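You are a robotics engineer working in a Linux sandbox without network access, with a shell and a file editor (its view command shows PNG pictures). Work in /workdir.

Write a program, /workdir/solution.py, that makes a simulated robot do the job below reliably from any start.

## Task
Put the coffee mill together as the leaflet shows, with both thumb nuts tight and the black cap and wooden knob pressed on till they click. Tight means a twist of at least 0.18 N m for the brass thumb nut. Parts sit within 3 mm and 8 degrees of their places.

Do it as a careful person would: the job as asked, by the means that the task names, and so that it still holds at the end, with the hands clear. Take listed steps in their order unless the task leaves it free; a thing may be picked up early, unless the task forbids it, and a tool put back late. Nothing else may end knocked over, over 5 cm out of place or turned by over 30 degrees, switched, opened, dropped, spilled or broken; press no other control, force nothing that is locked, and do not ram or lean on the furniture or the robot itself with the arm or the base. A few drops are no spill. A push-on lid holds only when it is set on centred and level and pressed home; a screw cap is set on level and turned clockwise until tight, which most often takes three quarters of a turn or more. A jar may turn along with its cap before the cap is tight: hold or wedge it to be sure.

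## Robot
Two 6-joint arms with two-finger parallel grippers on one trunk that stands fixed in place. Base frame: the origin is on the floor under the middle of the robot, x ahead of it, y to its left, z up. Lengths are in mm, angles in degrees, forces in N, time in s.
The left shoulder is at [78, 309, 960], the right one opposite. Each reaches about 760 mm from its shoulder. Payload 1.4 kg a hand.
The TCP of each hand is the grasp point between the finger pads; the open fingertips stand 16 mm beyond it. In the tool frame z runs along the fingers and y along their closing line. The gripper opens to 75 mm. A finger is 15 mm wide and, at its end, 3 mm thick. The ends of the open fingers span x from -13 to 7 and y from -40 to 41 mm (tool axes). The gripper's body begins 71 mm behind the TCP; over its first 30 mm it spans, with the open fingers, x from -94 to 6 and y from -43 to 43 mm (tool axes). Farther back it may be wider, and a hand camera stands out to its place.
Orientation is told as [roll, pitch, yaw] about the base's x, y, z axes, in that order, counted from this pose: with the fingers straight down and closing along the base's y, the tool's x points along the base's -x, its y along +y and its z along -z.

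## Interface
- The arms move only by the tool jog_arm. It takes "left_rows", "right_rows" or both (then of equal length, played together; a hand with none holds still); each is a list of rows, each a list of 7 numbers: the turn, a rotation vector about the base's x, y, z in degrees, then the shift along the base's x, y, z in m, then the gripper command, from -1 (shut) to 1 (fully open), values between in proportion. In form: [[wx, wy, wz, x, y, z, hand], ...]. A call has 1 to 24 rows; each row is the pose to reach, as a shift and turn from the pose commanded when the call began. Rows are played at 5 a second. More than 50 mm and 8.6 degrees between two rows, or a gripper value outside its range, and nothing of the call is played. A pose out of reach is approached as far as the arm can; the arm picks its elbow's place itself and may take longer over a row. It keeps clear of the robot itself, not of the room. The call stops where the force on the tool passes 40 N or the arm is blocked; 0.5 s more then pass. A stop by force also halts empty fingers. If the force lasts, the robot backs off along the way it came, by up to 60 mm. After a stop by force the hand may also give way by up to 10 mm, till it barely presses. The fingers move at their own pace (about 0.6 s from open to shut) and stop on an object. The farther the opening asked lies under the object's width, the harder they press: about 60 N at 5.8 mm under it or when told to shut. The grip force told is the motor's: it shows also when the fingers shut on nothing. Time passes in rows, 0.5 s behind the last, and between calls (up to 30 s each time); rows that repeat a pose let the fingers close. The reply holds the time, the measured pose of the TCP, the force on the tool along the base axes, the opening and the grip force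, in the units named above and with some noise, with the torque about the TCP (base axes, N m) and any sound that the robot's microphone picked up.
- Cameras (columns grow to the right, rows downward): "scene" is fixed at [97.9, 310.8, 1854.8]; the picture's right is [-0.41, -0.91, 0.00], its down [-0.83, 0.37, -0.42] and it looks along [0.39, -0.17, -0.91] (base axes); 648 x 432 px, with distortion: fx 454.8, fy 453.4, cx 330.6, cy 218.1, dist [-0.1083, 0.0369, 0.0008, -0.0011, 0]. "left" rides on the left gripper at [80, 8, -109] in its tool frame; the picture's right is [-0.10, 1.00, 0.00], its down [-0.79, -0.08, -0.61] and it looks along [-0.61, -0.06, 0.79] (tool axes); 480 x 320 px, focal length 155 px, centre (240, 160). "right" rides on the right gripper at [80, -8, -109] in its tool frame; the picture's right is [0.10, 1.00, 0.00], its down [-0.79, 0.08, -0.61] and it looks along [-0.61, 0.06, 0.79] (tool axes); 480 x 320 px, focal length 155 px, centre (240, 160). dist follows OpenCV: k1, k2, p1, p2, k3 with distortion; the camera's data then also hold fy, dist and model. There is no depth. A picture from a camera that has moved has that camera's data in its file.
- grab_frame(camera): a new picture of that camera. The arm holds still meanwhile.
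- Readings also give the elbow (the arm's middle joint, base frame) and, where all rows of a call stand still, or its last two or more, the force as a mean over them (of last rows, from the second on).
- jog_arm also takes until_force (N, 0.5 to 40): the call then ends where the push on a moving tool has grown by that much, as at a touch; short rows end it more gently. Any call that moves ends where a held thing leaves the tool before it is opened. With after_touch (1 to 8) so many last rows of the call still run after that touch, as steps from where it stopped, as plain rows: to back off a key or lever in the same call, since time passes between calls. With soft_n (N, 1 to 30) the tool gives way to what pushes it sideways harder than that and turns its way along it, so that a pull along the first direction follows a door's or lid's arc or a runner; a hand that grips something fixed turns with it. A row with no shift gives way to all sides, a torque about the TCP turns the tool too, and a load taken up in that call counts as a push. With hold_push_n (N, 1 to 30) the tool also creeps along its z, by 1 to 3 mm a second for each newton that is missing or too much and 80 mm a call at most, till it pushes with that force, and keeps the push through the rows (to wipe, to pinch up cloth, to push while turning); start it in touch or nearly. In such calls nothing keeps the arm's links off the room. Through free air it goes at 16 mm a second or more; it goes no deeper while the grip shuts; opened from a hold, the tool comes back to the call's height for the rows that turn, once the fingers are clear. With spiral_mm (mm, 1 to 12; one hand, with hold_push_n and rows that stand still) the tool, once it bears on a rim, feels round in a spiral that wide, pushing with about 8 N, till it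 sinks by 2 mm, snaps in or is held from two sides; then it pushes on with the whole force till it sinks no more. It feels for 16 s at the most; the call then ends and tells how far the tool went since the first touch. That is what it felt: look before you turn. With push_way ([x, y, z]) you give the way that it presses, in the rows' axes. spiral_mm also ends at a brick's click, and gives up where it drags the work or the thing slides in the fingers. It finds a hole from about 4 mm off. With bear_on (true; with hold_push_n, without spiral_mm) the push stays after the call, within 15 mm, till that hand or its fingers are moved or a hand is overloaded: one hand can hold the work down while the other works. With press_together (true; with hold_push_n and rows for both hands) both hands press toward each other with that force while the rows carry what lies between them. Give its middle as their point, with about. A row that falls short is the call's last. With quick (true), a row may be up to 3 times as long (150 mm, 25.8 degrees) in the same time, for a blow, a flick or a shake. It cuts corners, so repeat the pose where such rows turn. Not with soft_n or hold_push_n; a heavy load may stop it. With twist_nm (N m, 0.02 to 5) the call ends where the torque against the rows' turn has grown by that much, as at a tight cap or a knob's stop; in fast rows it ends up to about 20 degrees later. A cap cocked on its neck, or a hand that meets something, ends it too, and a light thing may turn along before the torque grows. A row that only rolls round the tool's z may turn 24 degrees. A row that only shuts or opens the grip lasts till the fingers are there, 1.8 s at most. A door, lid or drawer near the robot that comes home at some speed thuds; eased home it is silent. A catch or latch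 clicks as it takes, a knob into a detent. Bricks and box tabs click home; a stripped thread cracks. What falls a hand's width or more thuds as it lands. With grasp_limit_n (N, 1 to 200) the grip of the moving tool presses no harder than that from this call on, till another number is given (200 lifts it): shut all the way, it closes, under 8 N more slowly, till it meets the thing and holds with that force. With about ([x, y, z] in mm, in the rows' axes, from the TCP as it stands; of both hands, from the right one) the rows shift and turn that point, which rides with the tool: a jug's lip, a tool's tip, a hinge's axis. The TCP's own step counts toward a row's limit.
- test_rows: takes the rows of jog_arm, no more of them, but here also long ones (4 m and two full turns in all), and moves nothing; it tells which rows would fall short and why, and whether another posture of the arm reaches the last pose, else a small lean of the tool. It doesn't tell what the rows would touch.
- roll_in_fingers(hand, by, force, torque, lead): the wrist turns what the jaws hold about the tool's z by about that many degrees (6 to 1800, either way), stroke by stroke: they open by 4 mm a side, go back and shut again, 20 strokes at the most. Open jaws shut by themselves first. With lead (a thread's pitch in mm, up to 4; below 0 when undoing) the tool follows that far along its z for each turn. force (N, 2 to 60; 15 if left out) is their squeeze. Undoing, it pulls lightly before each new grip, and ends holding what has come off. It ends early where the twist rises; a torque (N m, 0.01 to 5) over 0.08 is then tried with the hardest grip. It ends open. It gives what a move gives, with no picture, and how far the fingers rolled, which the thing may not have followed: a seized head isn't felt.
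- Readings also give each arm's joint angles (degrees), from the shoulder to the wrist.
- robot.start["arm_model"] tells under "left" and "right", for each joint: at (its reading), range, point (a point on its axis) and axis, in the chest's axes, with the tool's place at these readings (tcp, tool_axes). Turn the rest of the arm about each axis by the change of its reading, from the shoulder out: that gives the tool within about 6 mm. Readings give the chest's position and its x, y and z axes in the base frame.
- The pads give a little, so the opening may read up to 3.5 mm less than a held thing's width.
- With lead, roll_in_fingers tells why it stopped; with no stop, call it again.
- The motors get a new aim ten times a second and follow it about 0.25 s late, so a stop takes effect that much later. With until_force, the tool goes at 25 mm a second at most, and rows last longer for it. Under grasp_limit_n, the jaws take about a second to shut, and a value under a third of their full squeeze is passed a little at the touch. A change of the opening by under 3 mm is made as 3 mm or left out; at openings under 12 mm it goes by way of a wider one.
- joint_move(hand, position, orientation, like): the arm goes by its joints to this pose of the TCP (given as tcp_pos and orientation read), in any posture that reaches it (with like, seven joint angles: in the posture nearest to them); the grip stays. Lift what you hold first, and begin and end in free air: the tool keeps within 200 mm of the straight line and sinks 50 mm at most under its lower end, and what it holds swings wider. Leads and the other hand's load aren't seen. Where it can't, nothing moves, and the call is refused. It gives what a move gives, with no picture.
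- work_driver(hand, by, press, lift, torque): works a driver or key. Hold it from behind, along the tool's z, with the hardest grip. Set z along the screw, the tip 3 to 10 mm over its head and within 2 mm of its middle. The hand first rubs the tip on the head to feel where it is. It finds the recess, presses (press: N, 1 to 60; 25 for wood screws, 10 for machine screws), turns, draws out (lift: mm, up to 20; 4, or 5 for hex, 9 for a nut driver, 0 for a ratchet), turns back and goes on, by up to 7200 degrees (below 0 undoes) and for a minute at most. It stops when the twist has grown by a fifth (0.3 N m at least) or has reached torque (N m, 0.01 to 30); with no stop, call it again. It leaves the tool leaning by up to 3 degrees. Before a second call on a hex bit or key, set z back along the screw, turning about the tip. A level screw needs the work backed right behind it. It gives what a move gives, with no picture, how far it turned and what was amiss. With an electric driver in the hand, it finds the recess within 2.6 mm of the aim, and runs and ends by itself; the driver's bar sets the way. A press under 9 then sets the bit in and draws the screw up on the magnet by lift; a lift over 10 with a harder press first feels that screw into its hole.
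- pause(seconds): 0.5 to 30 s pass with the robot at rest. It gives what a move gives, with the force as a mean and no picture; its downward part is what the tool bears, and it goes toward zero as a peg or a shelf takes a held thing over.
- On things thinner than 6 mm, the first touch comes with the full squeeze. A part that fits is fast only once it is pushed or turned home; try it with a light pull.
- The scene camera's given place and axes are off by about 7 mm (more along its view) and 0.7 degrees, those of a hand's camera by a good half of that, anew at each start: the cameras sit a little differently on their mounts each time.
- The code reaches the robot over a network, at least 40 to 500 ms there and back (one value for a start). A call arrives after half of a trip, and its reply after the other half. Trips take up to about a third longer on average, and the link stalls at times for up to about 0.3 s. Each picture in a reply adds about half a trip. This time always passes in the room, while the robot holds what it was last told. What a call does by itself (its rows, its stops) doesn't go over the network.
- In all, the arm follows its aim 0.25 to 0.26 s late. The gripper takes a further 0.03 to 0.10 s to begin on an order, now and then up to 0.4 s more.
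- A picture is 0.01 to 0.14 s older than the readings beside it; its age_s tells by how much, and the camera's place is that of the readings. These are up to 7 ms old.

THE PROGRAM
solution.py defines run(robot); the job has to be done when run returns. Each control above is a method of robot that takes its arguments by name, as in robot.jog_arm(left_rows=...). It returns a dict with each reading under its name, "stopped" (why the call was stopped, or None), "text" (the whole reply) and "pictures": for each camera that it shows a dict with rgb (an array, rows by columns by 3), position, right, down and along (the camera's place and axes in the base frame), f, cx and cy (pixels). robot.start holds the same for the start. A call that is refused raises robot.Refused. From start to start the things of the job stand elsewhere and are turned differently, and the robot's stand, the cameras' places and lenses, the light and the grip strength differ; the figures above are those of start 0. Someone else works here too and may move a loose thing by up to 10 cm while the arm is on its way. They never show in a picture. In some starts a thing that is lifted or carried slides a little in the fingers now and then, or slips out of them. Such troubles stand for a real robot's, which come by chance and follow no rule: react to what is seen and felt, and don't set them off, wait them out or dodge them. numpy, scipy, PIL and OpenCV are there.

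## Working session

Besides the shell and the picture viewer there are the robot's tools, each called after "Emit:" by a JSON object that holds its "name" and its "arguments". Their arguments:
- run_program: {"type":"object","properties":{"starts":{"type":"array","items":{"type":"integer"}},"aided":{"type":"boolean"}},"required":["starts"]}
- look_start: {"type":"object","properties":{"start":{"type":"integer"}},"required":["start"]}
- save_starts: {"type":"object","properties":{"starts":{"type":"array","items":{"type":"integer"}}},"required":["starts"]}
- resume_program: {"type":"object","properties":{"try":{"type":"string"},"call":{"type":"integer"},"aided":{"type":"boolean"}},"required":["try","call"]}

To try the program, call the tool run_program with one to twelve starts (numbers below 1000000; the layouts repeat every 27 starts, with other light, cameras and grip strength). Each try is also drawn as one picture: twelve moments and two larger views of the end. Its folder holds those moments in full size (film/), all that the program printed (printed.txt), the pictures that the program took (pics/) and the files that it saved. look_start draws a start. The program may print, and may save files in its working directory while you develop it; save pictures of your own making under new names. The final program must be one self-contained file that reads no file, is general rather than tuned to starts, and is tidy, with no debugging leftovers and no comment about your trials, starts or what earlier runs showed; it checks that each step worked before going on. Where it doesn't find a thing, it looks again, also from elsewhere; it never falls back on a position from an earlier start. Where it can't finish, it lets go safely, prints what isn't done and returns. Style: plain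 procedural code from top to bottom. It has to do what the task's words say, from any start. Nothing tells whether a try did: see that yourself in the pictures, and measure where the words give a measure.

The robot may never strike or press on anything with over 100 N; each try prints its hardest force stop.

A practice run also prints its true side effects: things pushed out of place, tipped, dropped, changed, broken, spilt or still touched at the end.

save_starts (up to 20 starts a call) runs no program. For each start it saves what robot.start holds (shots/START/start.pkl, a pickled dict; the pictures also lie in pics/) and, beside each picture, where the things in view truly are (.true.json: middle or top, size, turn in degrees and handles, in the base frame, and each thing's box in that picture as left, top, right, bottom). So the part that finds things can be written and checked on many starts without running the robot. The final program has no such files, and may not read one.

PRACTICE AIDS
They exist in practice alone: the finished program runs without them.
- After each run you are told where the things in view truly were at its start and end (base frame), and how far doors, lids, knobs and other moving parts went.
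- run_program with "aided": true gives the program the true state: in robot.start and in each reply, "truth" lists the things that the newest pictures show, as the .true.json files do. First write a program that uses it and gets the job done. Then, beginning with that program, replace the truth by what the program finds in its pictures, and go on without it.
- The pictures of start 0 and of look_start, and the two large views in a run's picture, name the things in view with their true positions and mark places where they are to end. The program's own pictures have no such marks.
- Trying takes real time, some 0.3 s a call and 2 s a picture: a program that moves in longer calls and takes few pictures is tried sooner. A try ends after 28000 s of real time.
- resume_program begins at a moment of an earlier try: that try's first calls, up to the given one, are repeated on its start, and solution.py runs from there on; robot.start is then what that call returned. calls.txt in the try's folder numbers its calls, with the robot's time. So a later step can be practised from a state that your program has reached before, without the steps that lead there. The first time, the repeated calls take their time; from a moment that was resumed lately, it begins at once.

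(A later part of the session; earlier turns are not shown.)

Emit:
{"name": "run_program", "arguments": {"starts": [200,201,202,203,204,205,206,207,208,209,210,211], "aided": false}}

```text
start 200: the program ran to its end; ended at 3212 s after 1983 calls; force stops 0; side effects: none; picture: runs/052_start200/film.png
truly, at the start (base frame, mm): grounds drawer middle [511.0, -353.0, 761.0], turned -105.0 degrees; ring burr middle [467.0, 448.0, 749.0], turned -16.0 degrees; burr spindle middle [465.0, 520.0, 806.0], turned 29.0 degrees; bean hopper middle [464.0, -80.0, 763.0], turned 179.0 degrees; brass bush middle [456.0, 363.0, 749.0], turned 61.0 degrees; hopper lid middle [410.0, 226.0, 752.0], turned -59.0 degrees; grind dial middle [395.0, 506.0, 749.0], turned 174.0 degrees; mill crank middle [600.0, -204.0, 755.0], turned -1.0 degrees; brass thumb nut middle [437.0, -215.0, 749.0], turned -178.0 degrees; brass thumb nut middle [378.0, 105.0, 749.0], turned 66.0 degrees; black spindle cap middle [385.0, 423.0, 750.0], turned -132.0 degrees; wooden crank knob middle [504.0, -227.0, 754.0], turned -78.0 degrees; leaflet middle [617.0, 429.0, 888.0], turned -94.0 degrees
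truly, at the end (base frame, mm): grounds drawer middle [527.0, 90.0, 771.0], turned -92.0 degrees; burr spindle middle [543.0, 90.0, 866.0], turned -20.0 degrees; bean hopper middle [542.0, 90.0, 841.0], turned 89.0 degrees; brass bush middle [521.0, 97.0, 857.0], turned 73.0 degrees; hopper lid middle [543.0, 91.0, 873.0], turned -65.0 degrees; grind dial middle [395.0, 506.0, 749.0], turned 174.0 degrees; mill crank middle [600.0, -204.0, 755.0], turned -1.0 degrees; brass thumb nut middle [541.0, 16.0, 832.0], turned -148.0 degrees; brass thumb nut middle [545.0, 164.0, 832.0], turned 42.0 degrees; black spindle cap middle [385.0, 423.0, 750.0], turned -132.0 degrees; wooden crank knob middle [504.0, -227.0, 754.0], turned -78.0 degrees; leaflet middle [617.0, 429.0, 888.0], turned -94.0 degrees
Trouble: the hopper is no longer where it was
Trouble: the bush does not go on
Trouble: the lid sticks
Trouble: the lid does not go down
Trouble: the lid is not home yet
Trouble: the lid does not go down
Trouble: the lid is not home yet
Trouble: the lid is not home yet
Trouble: the lid is not home yet
Trouble: the lid is not home yet
Trouble: the lid is not home yet
Trouble: the lid is not home yet
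Giving up: the lid is not home yet
Not fitted: lid, dial, crank, cap, knob

start 201: the program ran to its end; ended at 2465 s after 1478 calls; force stops 0; side effects: none; picture: runs/052_start201/film.png
truly, at the start (base frame, mm): grounds drawer middle [529.0, -423.0, 761.0], turned -60.0 degrees; ring burr middle [375.0, -98.0, 749.0], turned 45.0 degrees; burr spindle middle [381.0, 250.0, 806.0], turned 18.0 degrees; bean hopper middle [515.0, -245.0, 763.0], turned 168.0 degrees; brass bush middle [326.0, -4.0, 749.0], turned 9.0 degrees; hopper lid middle [386.0, 134.0, 752.0], turned -109.0 degrees; grind dial middle [414.0, 352.0, 749.0], turned 61.0 degrees; mill crank middle [350.0, -259.0, 755.0], turned -96.0 degrees; brass thumb nut middle [347.0, -473.0, 749.0], turned 3.0 degrees; brass thumb nut middle [424.0, -352.0, 749.0], turned -25.0 degrees; black spindle cap middle [304.0, 375.0, 750.0], turned 151.0 degrees; wooden crank knob middle [286.0, -91.0, 754.0], turned 134.0 degrees
truly, at the end (base frame, mm): grounds drawer middle [481.0, -10.0, 771.0], turned -90.0 degrees; bean hopper middle [498.0, -10.0, 841.0], turned -91.0 degrees; hopper lid middle [498.0, -10.0, 870.0], turned -133.0 degrees; grind dial middle [498.0, -10.0, 891.0], turned 27.0 degrees; mill crank middle [496.0, -58.0, 913.0], turned -92.0 degrees; brass thumb nut middle [497.0, -84.0, 832.0], turned 85.0 degrees; brass thumb nut middle [500.0, 64.0, 832.0], turned 57.0 degrees; black spindle cap middle [498.0, -11.0, 930.0], turned 53.0 degrees; wooden crank knob middle [495.0, -107.0, 923.0], turned 147.0 degrees; leaflet middle [596.0, 333.0, 888.0], turned -91.0 degrees
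The mill is put together.

start 202: the program ran to its end; ended at 597 s after 230 calls; force stops 0; side effects: none; picture: runs/052_start202/film.png
truly, at the start (base frame, mm): grounds drawer middle [474.0, -340.0, 761.0], turned 93.0 degrees; ring burr middle [617.0, 51.0, 749.0], turned -39.0 degrees; burr spindle middle [456.0, 306.0, 806.0], turned -135.0 degrees; bean hopper middle [493.0, -132.0, 763.0], turned -18.0 degrees; brass bush middle [610.0, 141.0, 749.0], turned 177.0 degrees; hopper lid middle [392.0, 486.0, 752.0], turned 104.0 degrees; grind dial middle [302.0, 400.0, 749.0], turned 64.0 degrees; mill crank middle [340.0, 89.0, 755.0], turned -71.0 degrees; brass thumb nut middle [582.0, -306.0, 749.0], turned -102.0 degrees; brass thumb nut middle [563.0, -249.0, 749.0], turned 83.0 degrees; black spindle cap middle [305.0, 496.0, 750.0], turned 63.0 degrees; wooden crank knob middle [320.0, -72.0, 754.0], turned 168.0 degrees; leaflet middle [554.0, 464.0, 888.0], turned -84.0 degrees
truly, at the end (base frame, mm): grounds drawer middle [474.0, -340.0, 761.0], turned 93.0 degrees; ring burr middle [614.0, 47.0, 749.0], turned -38.0 degrees; burr spindle middle [595.0, 40.0, 763.0], turned -33.0 degrees; bean hopper middle [493.0, -132.0, 763.0], turned -18.0 degrees; brass bush middle [610.0, 141.0, 749.0], turned 177.0 degrees; hopper lid middle [392.0, 486.0, 752.0], turned 104.0 degrees; grind dial middle [302.0, 400.0, 749.0], turned 64.0 degrees; mill crank middle [340.0, 89.0, 755.0], turned -71.0 degrees; brass thumb nut middle [582.0, -306.0, 749.0], turned -102.0 degrees; brass thumb nut middle [563.0, -249.0, 749.0], turned 83.0 degrees; black spindle cap middle [305.0, 496.0, 750.0], turned 63.0 degrees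; wooden crank knob middle [320.0, -72.0, 754.0], turned 168.0 degrees; leaflet middle [554.0, 464.0, 888.0], turned -84.0 degrees
Trouble: the left arm was stopped: stopped in row 8 (left hand): the held thing left the tool; the commanded pose is now the measured one
Trouble: the spindle is not where it was expected
Trouble: the spindle is not where it was expected
Trouble: the spindle or its place cannot be reached
Trouble: the spindle or its place cannot be reached
Trouble: the spindle or its place cannot be reached
Trouble: the spindle or its place cannot be reached
Trouble: the spindle or its place cannot be reached
Trouble: the spindle or its place cannot be reached
Trouble: the spindle or its place cannot be reached
Giving up: the spindle or its place cannot be reached
Not fitted: drawer, ring, spindle, hopper, left nut, right nut, bush, lid, dial, crank, cap, knob

start 203: the program ran to its end; ended at 2438 s after 1606 calls; force stops 0; side effects: none; picture: runs/052_start203/film.png
truly, at the start (base frame, mm): grounds drawer middle [432.0, -253.0, 761.0], turned -107.0 degrees; ring burr middle [458.0, 346.0, 749.0], turned -125.0 degrees; burr spindle middle [450.0, 449.0, 806.0], turned -18.0 degrees; bean hopper middle [334.0, 138.0, 763.0], turned -99.0 degrees; brass bush middle [457.0, 267.0, 749.0], turned 169.0 degrees; hopper lid middle [296.0, 306.0, 752.0], turned 75.0 degrees; grind dial middle [348.0, 618.0, 749.0], turned -101.0 degrees; mill crank middle [427.0, -132.0, 755.0], turned -165.0 degrees; brass thumb nut middle [547.0, -125.0, 749.0], turned 30.0 degrees; brass thumb nut middle [410.0, -15.0, 749.0], turned -39.0 degrees; black spindle cap middle [440.0, 516.0, 750.0], turned 54.0 degrees; wooden crank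 knob middle [564.0, -33.0, 754.0], turned 44.0 degrees; leaflet middle [582.0, 472.0, 888.0], turned -91.0 degrees
truly, at the end (base frame, mm): grounds drawer middle [485.0, 110.0, 771.0], turned -92.0 degrees; bean hopper middle [501.0, 111.0, 841.0], turned -93.0 degrees; hopper lid middle [501.0, 111.0, 870.0], turned 59.0 degrees; grind dial middle [501.0, 111.0, 891.0], turned -157.0 degrees; mill crank middle [499.0, 63.0, 914.0], turned -93.0 degrees; brass thumb nut middle [499.0, 36.0, 832.0], turned 53.0 degrees; brass thumb nut middle [504.0, 184.0, 832.0], turned -81.0 degrees; black spindle cap middle [501.0, 110.0, 930.0], turned 7.0 degrees; leaflet middle [582.0, 472.0, 888.0], turned -91.0 degrees
The mill is put together.

start 204: the program ran to its end; ended at 2990 s after 1581 calls; force stops 0; side effects: none; picture: runs/052_start204/film.png
truly, at the start (base frame, mm): grounds drawer middle [518.0, -258.0, 761.0], turned 76.0 degrees; ring burr middle [359.0, 257.0, 749.0], turned 153.0 degrees; burr spindle middle [442.0, 411.0, 806.0], turned 140.0 degrees; bean hopper middle [565.0, -69.0, 763.0], turned -16.0 degrees; brass bush middle [365.0, 588.0, 749.0], turned -126.0 degrees; hopper lid middle [334.0, 487.0, 752.0], turned -151.0 degrees; grind dial middle [434.0, 615.0, 749.0], turned 95.0 degrees; mill crank middle [363.0, 100.0, 755.0], turned 104.0 degrees; brass thumb nut middle [448.0, 40.0, 749.0], turned -91.0 degrees; brass thumb nut middle [375.0, -200.0, 749.0], turned -126.0 degrees; black spindle cap middle [356.0, 387.0, 750.0], turned -179.0 degrees; wooden crank knob middle [395.0, -110.0, 754.0], turned 152.0 degrees
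truly, at the end (base frame, mm): grounds drawer middle [486.0, 207.0, 771.0], turned -84.0 degrees; bean hopper middle [502.0, 210.0, 841.0], turned -85.0 degrees; hopper lid middle [502.0, 210.0, 870.0], turned 155.0 degrees; grind dial middle [502.0, 210.0, 891.0], turned 82.0 degrees; mill crank middle [505.0, 163.0, 914.0], turned -86.0 degrees; brass thumb nut middle [495.0, 283.0, 832.0], turned -115.0 degrees; brass thumb nut middle [509.0, 136.0, 832.0], turned -138.0 degrees; black spindle cap middle [502.0, 209.0, 930.0], turned 150.0 degrees; wooden crank knob middle [508.0, 113.0, 924.0], turned -129.0 degrees; leaflet middle [559.0, 562.0, 888.0], turned -84.0 degrees
Trouble: the fingers missed the ring
The mill is put together.

start 205: the program ran to its end; ended at 3081 s after 1912 calls; force stops 0; side effects: none; picture: runs/052_start205/film.png
truly, at the start (base frame, mm): grounds drawer middle [482.0, -287.0, 761.0], turned 9.0 degrees; ring burr middle [491.0, 330.0, 749.0], turned 50.0 degrees; burr spindle middle [557.0, 559.0, 806.0], turned 134.0 degrees; bean hopper middle [459.0, -112.0, 763.0], turned -135.0 degrees; brass bush middle [486.0, 490.0, 749.0], turned 61.0 degrees; hopper lid middle [382.0, 407.0, 752.0], turned 54.0 degrees; grind dial middle [441.0, 251.0, 749.0], turned -46.0 degrees; mill crank middle [388.0, 117.0, 755.0], turned 34.0 degrees; brass thumb nut middle [353.0, -302.0, 749.0], turned 7.0 degrees; brass thumb nut middle [356.0, -374.0, 749.0], turned 107.0 degrees; black spindle cap middle [484.0, 554.0, 750.0], turned -31.0 degrees; wooden crank knob middle [285.0, 71.0, 754.0], turned -60.0 degrees; leaflet middle [652.0, 439.0, 888.0], turned -96.0 degrees
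truly, at the end (base frame, mm): grounds drawer middle [508.0, 106.0, 771.0], turned -95.0 degrees; bean hopper middle [525.0, 104.0, 841.0], turned -96.0 degrees; hopper lid middle [525.0, 105.0, 870.0], turned 6.0 degrees; grind dial middle [525.0, 104.0, 891.0], turned -38.0 degrees; mill crank middle [519.0, 57.0, 913.0], turned -98.0 degrees; brass thumb nut middle [532.0, 179.0, 832.0], turned 27.0 degrees; brass thumb nut middle [517.0, 31.0, 832.0], turned 172.0 degrees; black spindle cap middle [525.0, 104.0, 931.0], turned 56.0 degrees; wooden crank knob middle [512.0, 8.0, 923.0], turned -144.0 degrees; leaflet middle [652.0, 439.0, 888.0], turned -96.0 degrees
Trouble: the drawer is not home
Trouble: the right arm was stopped: stopped in row 5 (right hand): the held thing left the tool; the commanded pose is now the measured one
Trouble: the cap does not go down
Trouble: the cap is not seen at its place
The mill is put together.

start 206: the program ran to its end; ended at 2511 s after 1668 calls; force stops 0; side effects: none; picture: runs/052_start206/film.png
truly, at the start (base frame, mm): grounds drawer middle [599.0, -108.0, 761.0], turned -3.0 degrees; ring burr middle [345.0, 161.0, 749.0], turned -171.0 degrees; burr spindle middle [489.0, 572.0, 806.0], turned -66.0 degrees; bean hopper middle [498.0, -88.0, 763.0], turned -85.0 degrees; brass bush middle [494.0, 332.0, 749.0], turned 154.0 degrees; hopper lid middle [370.0, 324.0, 752.0], turned 43.0 degrees; grind dial middle [445.0, 68.0, 749.0], turned 83.0 degrees; mill crank middle [368.0, -229.0, 755.0], turned -95.0 degrees; brass thumb nut middle [381.0, 21.0, 749.0], turned -2.0 degrees; brass thumb nut middle [421.0, -260.0, 749.0], turned -39.0 degrees; black spindle cap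 middle [409.0, 540.0, 750.0], turned 149.0 degrees; wooden crank knob middle [551.0, -256.0, 754.0], turned -137.0 degrees
truly, at the end (base frame, mm): grounds drawer middle [513.0, 144.0, 771.0], turned -92.0 degrees; bean hopper middle [529.0, 144.0, 841.0], turned -92.0 degrees; hopper lid middle [530.0, 144.0, 870.0], turned 22.0 degrees; grind dial middle [529.0, 144.0, 891.0], turned 88.0 degrees; mill crank middle [527.0, 96.0, 913.0], turned -93.0 degrees; brass thumb nut middle [532.0, 219.0, 832.0], turned -23.0 degrees; brass thumb nut middle [527.0, 71.0, 832.0], turned -15.0 degrees; black spindle cap middle [529.0, 143.0, 931.0], turned 93.0 degrees; wooden crank knob middle [524.0, 47.0, 923.0], turned -148.0 degrees; leaflet middle [607.0, 491.0, 888.0], turned -89.0 degrees
The mill is put together.

start 207: the program ran to its end; ended at 3099 s after 1850 calls; force stops 0; side effects: none; picture: runs/052_start207/film.png
truly, at the start (base frame, mm): grounds drawer middle [506.0, -40.0, 761.0], turned -83.0 degrees; ring burr middle [371.0, 396.0, 749.0], turned 57.0 degrees; burr spindle middle [362.0, 177.0, 806.0], turned -78.0 degrees; bean hopper middle [642.0, -27.0, 763.0], turned -99.0 degrees; brass bush middle [354.0, 493.0, 749.0], turned -35.0 degrees; hopper lid middle [481.0, 363.0, 752.0], turned -95.0 degrees; grind dial middle [499.0, 574.0, 749.0], turned 127.0 degrees; mill crank middle [408.0, -62.0, 755.0], turned -99.0 degrees; brass thumb nut middle [374.0, 76.0, 749.0], turned 177.0 degrees; brass thumb nut middle [511.0, -150.0, 749.0], turned 123.0 degrees; black spindle cap middle [433.0, 143.0, 750.0], turned -167.0 degrees; wooden crank knob middle [409.0, -254.0, 754.0], turned 156.0 degrees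; leaflet middle [628.0, 527.0, 888.0], turned -87.0 degrees
truly, at the end (base frame, mm): grounds drawer middle [538.0, 177.0, 771.0], turned -87.0 degrees; bean hopper middle [554.0, 179.0, 841.0], turned -87.0 degrees; hopper lid middle [554.0, 179.0, 870.0], turned -122.0 degrees; grind dial middle [554.0, 178.0, 891.0], turned 97.0 degrees; mill crank middle [557.0, 131.0, 913.0], turned -87.0 degrees; brass thumb nut middle [551.0, 251.0, 832.0], turned 151.0 degrees; brass thumb nut middle [558.0, 104.0, 832.0], turned 126.0 degrees; black spindle cap middle [554.0, 178.0, 930.0], turned -147.0 degrees; wooden crank knob middle [559.0, 81.0, 923.0], turned -145.0 degrees; leaflet middle [628.0, 527.0, 888.0], turned -87.0 degrees
Trouble: the right arm was stopped: stopped in row 4 (right hand): the held thing left the tool; the commanded pose is now the measured one
The mill is put together.

start 208: the program ran to its end; ended at 2970 s after 1946 calls; force stops 0; side effects: none; picture: runs/052_start208/film.png
truly, at the start (base frame, mm): grounds drawer middle [597.0, -232.0, 761.0], turned -54.0 degrees; ring burr middle [468.0, 541.0, 749.0], turned 160.0 degrees; burr spindle middle [417.0, 288.0, 806.0], turned 56.0 degrees; bean hopper middle [510.0, 19.0, 763.0], turned -9.0 degrees; brass bush middle [344.0, 378.0, 749.0], turned -109.0 degrees; hopper lid middle [455.0, 400.0, 752.0], turned -123.0 degrees; grind dial middle [314.0, 577.0, 749.0], turned -34.0 degrees; mill crank middle [416.0, 183.0, 755.0], turned -105.0 degrees; brass thumb nut middle [375.0, -208.0, 749.0], turned -40.0 degrees; brass thumb nut middle [646.0, -131.0, 749.0], turned -12.0 degrees; black spindle cap middle [461.0, 615.0, 750.0], turned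 -118.0 degrees; wooden crank knob middle [470.0, -107.0, 754.0], turned -130.0 degrees; leaflet middle [584.0, 564.0, 888.0], turned -84.0 degrees
truly, at the end (base frame, mm): grounds drawer middle [513.0, 209.0, 771.0], turned -83.0 degrees; bean hopper middle [528.0, 210.0, 841.0], turned -84.0 degrees; hopper lid middle [528.0, 209.0, 870.0], turned -148.0 degrees; grind dial middle [529.0, 209.0, 891.0], turned -85.0 degrees; mill crank middle [533.0, 162.0, 913.0], turned -85.0 degrees; brass thumb nut middle [537.0, 138.0, 832.0], turned -64.0 degrees; brass thumb nut middle [521.0, 285.0, 832.0], turned 3.0 degrees; black spindle cap middle [529.0, 208.0, 931.0], turned -167.0 degrees; wooden crank knob middle [538.0, 112.0, 922.0], turned -93.0 degrees; leaflet middle [584.0, 564.0, 888.0], turned -84.0 degrees
Trouble: the left arm has no clear way
Trouble: the left arm has no clear way
Trouble: the knob lies the other way round
Trouble: the knob does not go on
Trouble: the knob sticks
The mill is put together.

start 209: the program ran to its end; ended at 3138 s after 1755 calls; force stops 0; side effects: none; picture: runs/052_start209/film.png
truly, at the start (base frame, mm): grounds drawer middle [655.0, -35.0, 761.0], turned -167.0 degrees; ring burr middle [440.0, 250.0, 749.0], turned 154.0 degrees; burr spindle middle [533.0, 264.0, 806.0], turned 54.0 degrees; bean hopper middle [505.0, -149.0, 763.0], turned -85.0 degrees; brass bush middle [420.0, 458.0, 749.0], turned -159.0 degrees; hopper lid middle [424.0, 93.0, 752.0], turned 31.0 degrees; grind dial middle [342.0, 193.0, 749.0], turned 113.0 degrees; mill crank middle [387.0, -65.0, 755.0], turned -91.0 degrees; brass thumb nut middle [652.0, -272.0, 749.0], turned 164.0 degrees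; brass thumb nut middle [508.0, -287.0, 749.0], turned 3.0 degrees; black spindle cap middle [392.0, 351.0, 750.0], turned -169.0 degrees; wooden crank knob middle [421.0, -228.0, 754.0], turned 148.0 degrees
truly, at the end (base frame, mm): grounds drawer middle [566.0, 124.0, 771.0], turned -87.0 degrees; bean hopper middle [582.0, 126.0, 841.0], turned -88.0 degrees; hopper lid middle [581.0, 125.0, 870.0], turned 34.0 degrees; grind dial middle [582.0, 125.0, 891.0], turned 99.0 degrees; mill crank middle [584.0, 78.0, 913.0], turned -87.0 degrees; brass thumb nut middle [580.0, 199.0, 832.0], turned 171.0 degrees; brass thumb nut middle [585.0, 51.0, 832.0], turned 18.0 degrees; black spindle cap middle [582.0, 125.0, 930.0], turned 170.0 degrees; wooden crank knob middle [587.0, 29.0, 924.0], turned -151.0 degrees; leaflet middle [635.0, 476.0, 888.0], turned -86.0 degrees
Trouble: the knob does not go down
The mill is put together.

start 210: the program ran to its end; ended at 2342 s after 1603 calls; force stops 0; side effects: none; picture: runs/052_start210/film.png
truly, at the start (base frame, mm): grounds drawer middle [478.0, -219.0, 761.0], turned 116.0 degrees; ring burr middle [389.0, 554.0, 749.0], turned 158.0 degrees; burr spindle middle [527.0, 350.0, 806.0], turned -111.0 degrees; bean hopper middle [446.0, -50.0, 763.0], turned -32.0 degrees; brass bush middle [555.0, 607.0, 749.0], turned 52.0 degrees; hopper lid middle [424.0, 374.0, 752.0], turned -131.0 degrees; grind dial middle [367.0, 198.0, 749.0], turned -2.0 degrees; mill crank middle [428.0, 96.0, 755.0], turned 26.0 degrees; brass thumb nut middle [652.0, -5.0, 749.0], turned 63.0 degrees; brass thumb nut middle [379.0, -222.0, 749.0], turned -94.0 degrees; black spindle cap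 middle [402.0, 476.0, 750.0], turned -71.0 degrees; wooden crank knob middle [447.0, -350.0, 754.0], turned 147.0 degrees; leaflet middle [664.0, 470.0, 888.0], turned -92.0 degrees
truly, at the end (base frame, mm): grounds drawer middle [542.0, 128.0, 771.0], turned -92.0 degrees; bean hopper middle [557.0, 129.0, 841.0], turned -92.0 degrees; hopper lid middle [557.0, 129.0, 870.0], turned -162.0 degrees; grind dial middle [558.0, 129.0, 891.0], turned -29.0 degrees; mill crank middle [556.0, 82.0, 913.0], turned -92.0 degrees; brass thumb nut middle [561.0, 202.0, 832.0], turned 16.0 degrees; brass thumb nut middle [555.0, 55.0, 832.0], turned -77.0 degrees; black spindle cap middle [558.0, 129.0, 930.0], turned -118.0 degrees; wooden crank knob middle [554.0, 32.0, 923.0], turned -143.0 degrees; leaflet middle [664.0, 470.0, 888.0], turned -92.0 degrees
The mill is put together.

start 211: the program ran to its end; ended at 2239 s after 1548 calls; force stops 0; side effects: none; picture: runs/052_start211/film.png
truly, at the start (base frame, mm): grounds drawer middle [601.0, -196.0, 761.0], turned -30.0 degrees; ring burr middle [449.0, 311.0, 749.0], turned -179.0 degrees; burr spindle middle [309.0, 504.0, 806.0], turned 14.0 degrees; bean hopper middle [362.0, 12.0, 763.0], turned -92.0 degrees; brass bush middle [425.0, 374.0, 749.0], turned 77.0 degrees; hopper lid middle [337.0, 197.0, 752.0], turned -98.0 degrees; grind dial middle [434.0, 549.0, 749.0], turned 41.0 degrees; mill crank middle [535.0, -95.0, 755.0], turned -12.0 degrees; brass thumb nut middle [446.0, -182.0, 749.0], turned -25.0 degrees; brass thumb nut middle [462.0, -360.0, 749.0], turned -171.0 degrees; black spindle cap middle [379.0, 279.0, 750.0], turned -175.0 degrees; wooden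 crank knob middle [351.0, -182.0, 754.0], turned 37.0 degrees; leaflet middle [584.0, 436.0, 888.0], turned -87.0 degrees
truly, at the end (base frame, mm): grounds drawer middle [492.0, 91.0, 771.0], turned -87.0 degrees; bean hopper middle [508.0, 92.0, 841.0], turned -88.0 degrees; hopper lid middle [508.0, 91.0, 870.0], turned -120.0 degrees; grind dial middle [508.0, 92.0, 891.0], turned 28.0 degrees; mill crank middle [510.0, 45.0, 913.0], turned -89.0 degrees; brass thumb nut middle [506.0, 166.0, 832.0], turned -30.0 degrees; brass thumb nut middle [512.0, 18.0, 832.0], turned -121.0 degrees; black spindle cap middle [509.0, 92.0, 930.0], turned 167.0 degrees; wooden crank knob middle [511.0, -5.0, 923.0], turned -78.0 degrees; leaflet middle [584.0, 436.0, 888.0], turned -87.0 degrees
Trouble: the right nut is no longer where it was
The mill is put together.
```

View /workdir/runs/052_start203/film.png

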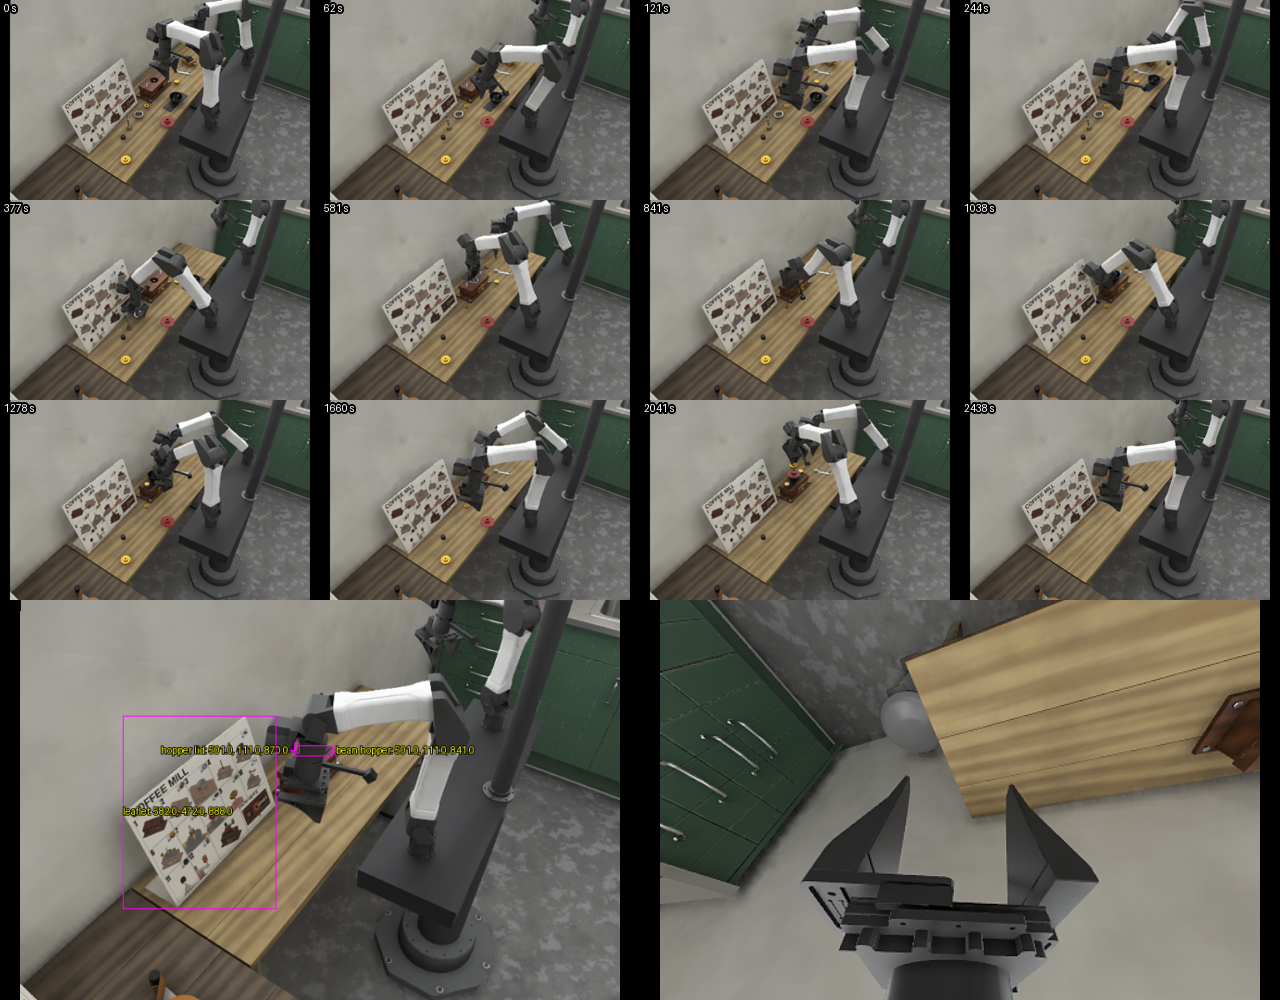

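```bash
cd /workdir && cp solution.py solution_052.py; ls runs/052_start200; ls runs/052_start200/pics | wc -l; ls runs/052_start200/pics | sed -n '1,4p'; head -c 900 runs/052_start200/calls.txt; echo; sed -n '1200,1204p' runs/052_start200/calls.txt | cut -c1-300; cat mont.py; ls runs/052_start202/film
```

```text
calls.txt
film
film.png
pics
printed.txt
solution.py
1026
000_left.json
000_left.png
000_right.json
000_right.png
1 0.8 s joint_move
2 1.8 s joint_move
3 6.7 s jog_arm
4 9.2 s jog_arm
5 11.4 s jog_arm
6 11.6 s grab_frame
7 15.2 s jog_arm
8 15.4 s grab_frame
9 18.7 s jog_arm
10 18.9 s grab_frame
11 24.0 s jog_arm
12 28.0 s jog_arm
13 28.2 s grab_frame
14 31.8 s jog_arm
15 32.1 s grab_frame
16 35.3 s jog_arm
17 35.5 s grab_frame
18 40.6 s jog_arm
19 45.1 s grab_frame
20 48.9 s jog_arm
21 49.1 s grab_frame
22 53.5 s jog_arm
23 53.7 s grab_frame
24 59.8 s jog_arm
25 63.9 s jog_arm
26 64.1 s grab_frame
27 67.5 s jog_arm
28 67.8 s grab_frame
29 73.5 s jog_arm
30 73.8 s grab_frame
31 77.6 s jog_arm
32 77.8 s grab_frame
33 82.8 s jog_arm
34 83.0 s grab_frame
35 89.1 s jog_arm
36 90.4 s jog_arm
37 90.6 s grab_frame
38 96.6 s jog_arm
39 99.1 s jog_arm
40 99.5 s grab_frame
41 105.3 s jog_arm
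42 110.0 s jog_arm
43 110.2 s grab_frame
44 116.4 s jog_arm
45 121.9 s jog_arm
46 122.8 s jog_arm
47 123.0 s grab_frame

1200 2075.3 s jog_arm
1201 2076.4 s jog_arm
1202 2077.9 s jog_arm
1203 2078.8 s jog_arm
1204 2079.8 s jog_arm
import sys,cv2,numpy as np,glob
def mont(files,cols,out,scale=1,rot=True,crop=None):
    ims=[]
    for f in files:
        m=cv2.imread(f) if isinstance(f,str) else f
        if crop: m=m[crop[1]:crop[3],crop[0]:crop[2]]
        if rot: m=m[::-1,::-1]
        m=cv2.resize(m,None,fx=scale,fy=scale,interpolation=cv2.INTER_CUBIC)
        if isinstance(f,str): cv2.putText(m,f.split('/')[-1][:-4],(3,14),0,0.5,(0,255,255))
        ims.append(m)
    H=max(m.shape[0] for m in ims);W=max(m.shape[1] for m in ims)
    ims=[cv2.copyMakeBorder(m,0,H-m.shape[0],0,W-m.shape[1],0) for m in ims]
    while len(ims)%cols: ims.append(ims[0]*0)
    cv2.imwrite(out,np.vstack([np.hstack(ims[i:i+cols]) for i in range(0,len(ims),cols)]))
def zoom(rgb,box,s,grid=20,flip=True):
    x0,y0,x1,y1=box
    m=np.ascontiguousarray((rgb[::-1,::-1,::-1] if flip else rgb[:,:,::-1])[y0:y1,x0:x1])
    m=(255*(m/255.)**0.7).astype(np.uint8)
    m=cv2.resize(m,None,fx=s,fy=s,interpolation=cv2.INTER_CUBIC)
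    if grid:
        for x in range(-(-x0//grid)*grid,x1,grid): cv2.line(m,(int((x-x0)*s),0),(int((x-x0)*s),8),(0,255,255));cv2.putText(m,str(x),(int((x-x0)*s)-10,20),0,0.4,(0,255,255))
        for y in range(-(-y0//grid)*grid,y1,grid): cv2.line(m,(0,int((y-y0)*s)),(8,int((y-y0)*s)),(0,255,255));cv2.putText(m,str(y),(10,int((y-y0)*s)+4),0,0.4,(0,255,255))
    return m
00_0s.png
01_30s.png
02_57s.png
03_88s.png
04_114s.png
05_138s.png
06_190s.png
07_229s.png
08_289s.png
09_387s.png
10_475s.png
11_597s.png
```

```bash
cd /workdir; ls runs/052_start203; ls runs/052_start203/pics | tail -12; ls runs/052_start203/film; cat runs/052_start203/printed.txt | tail -20; wc -l src/*
```

```text
calls.txt
film
film.png
pics
printed.txt
solution.py
915_right.json
915_right.png
932_right.json
932_right.png
948_right.json
948_right.png
965_right.json
965_right.png
981_right.json
981_right.png
998_right.json
998_right.png
00_0s.png
01_62s.png
02_121s.png
03_244s.png
04_377s.png
05_581s.png
06_841s.png
07_1038s.png
08_1278s.png
09_1660s.png
10_2041s.png
11_2438s.png
The mill is put together.
   221 src/a_base.py
   219 src/b_shapes.py
   278 src/c_motion.py
   242 src/d_vision.py
    58 src/dev.py
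   178 src/e_survey.py
    29 src/ex1.py
    15 src/ex2.py
    11 src/ex3.py
    22 src/ex4.py
    13 src/ex5.py
    13 src/ex6.py
    36 src/ex7.py
   188 src/f_find.py
   161 src/g_plan.py
   448 src/h_handle.py
   257 src/i_steps.py
    81 src/j_main.py
    59 src/kin0.py
    86 src/vis0.py
    12 src/z_run.py
  2627 total
```

```bash
cd /workdir; ls runs/052_start203/pics | grep png | sort -n | tail -12; tail -15 runs/052_start203/calls.txt | cut -c1-200; cat mont.py
```

```text
1644_right.png
1645_left.png
1646_right.png
1647_left.png
1651_left.png
1652_right.png
1655_right.png
1659_right.png
1661_right.png
1670_right.png
1672_left.png
1673_right.png
1592 2408.8 s grab_frame
1593 2410.3 s jog_arm
1594 2411.4 s jog_arm
1595 2413.4 s jog_arm
1596 2417.7 s jog_arm
1597 2418.6 s jog_arm
1598 2420.0 s jog_arm
1599 2423.7 s jog_arm
1600 2425.2 s jog_arm
1601 2425.3 s grab_frame
1602 2430.2 s jog_arm
1603 2430.4 s grab_frame
1604 2430.7 s grab_frame
1605 2436.6 s jog_arm
1606 2437.7 s jog_arm
import sys,cv2,numpy as np,glob
def mont(files,cols,out,scale=1,rot=True,crop=None):
    ims=[]
    for f in files:
        m=cv2.imread(f) if isinstance(f,str) else f
        if crop: m=m[crop[1]:crop[3],crop[0]:crop[2]]
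        if rot: m=m[::-1,::-1]
        m=cv2.resize(m,None,fx=scale,fy=scale,interpolation=cv2.INTER_CUBIC)
        if isinstance(f,str): cv2.putText(m,f.split('/')[-1][:-4],(3,14),0,0.5,(0,255,255))
        ims.append(m)
    H=max(m.shape[0] for m in ims);W=max(m.shape[1] for m in ims)
    ims=[cv2.copyMakeBorder(m,0,H-m.shape[0],0,W-m.shape[1],0) for m in ims]
    while len(ims)%cols: ims.append(ims[0]*0)
    cv2.imwrite(out,np.vstack([np.hstack(ims[i:i+cols]) for i in range(0,len(ims),cols)]))
def zoom(rgb,box,s,grid=20,flip=True):
    x0,y0,x1,y1=box
    m=np.ascontiguousarray((rgb[::-1,::-1,::-1] if flip else rgb[:,:,::-1])[y0:y1,x0:x1])
    m=(255*(m/255.)**0.7).astype(np.uint8)
    m=cv2.resize(m,None,fx=s,fy=s,interpolation=cv2.INTER_CUBIC)
    if grid:
        for x in range(-(-x0//grid)*grid,x1,grid): cv2.line(m,(int((x-x0)*s),0),(int((x-x0)*s),8),(0,255,255));cv2.putText(m,str(x),(int((x-x0)*s)-10,20),0,0.4,(0,255,255))
        for y in range(-(-y0//grid)*grid,y1,grid): cv2.line(m,(0,int((y-y0)*s)),(8,int((y-y0)*s)),(0,255,255));cv2.putText(m,str(y),(10,int((y-y0)*s)+4),0,0.4,(0,255,255))
    return m
```

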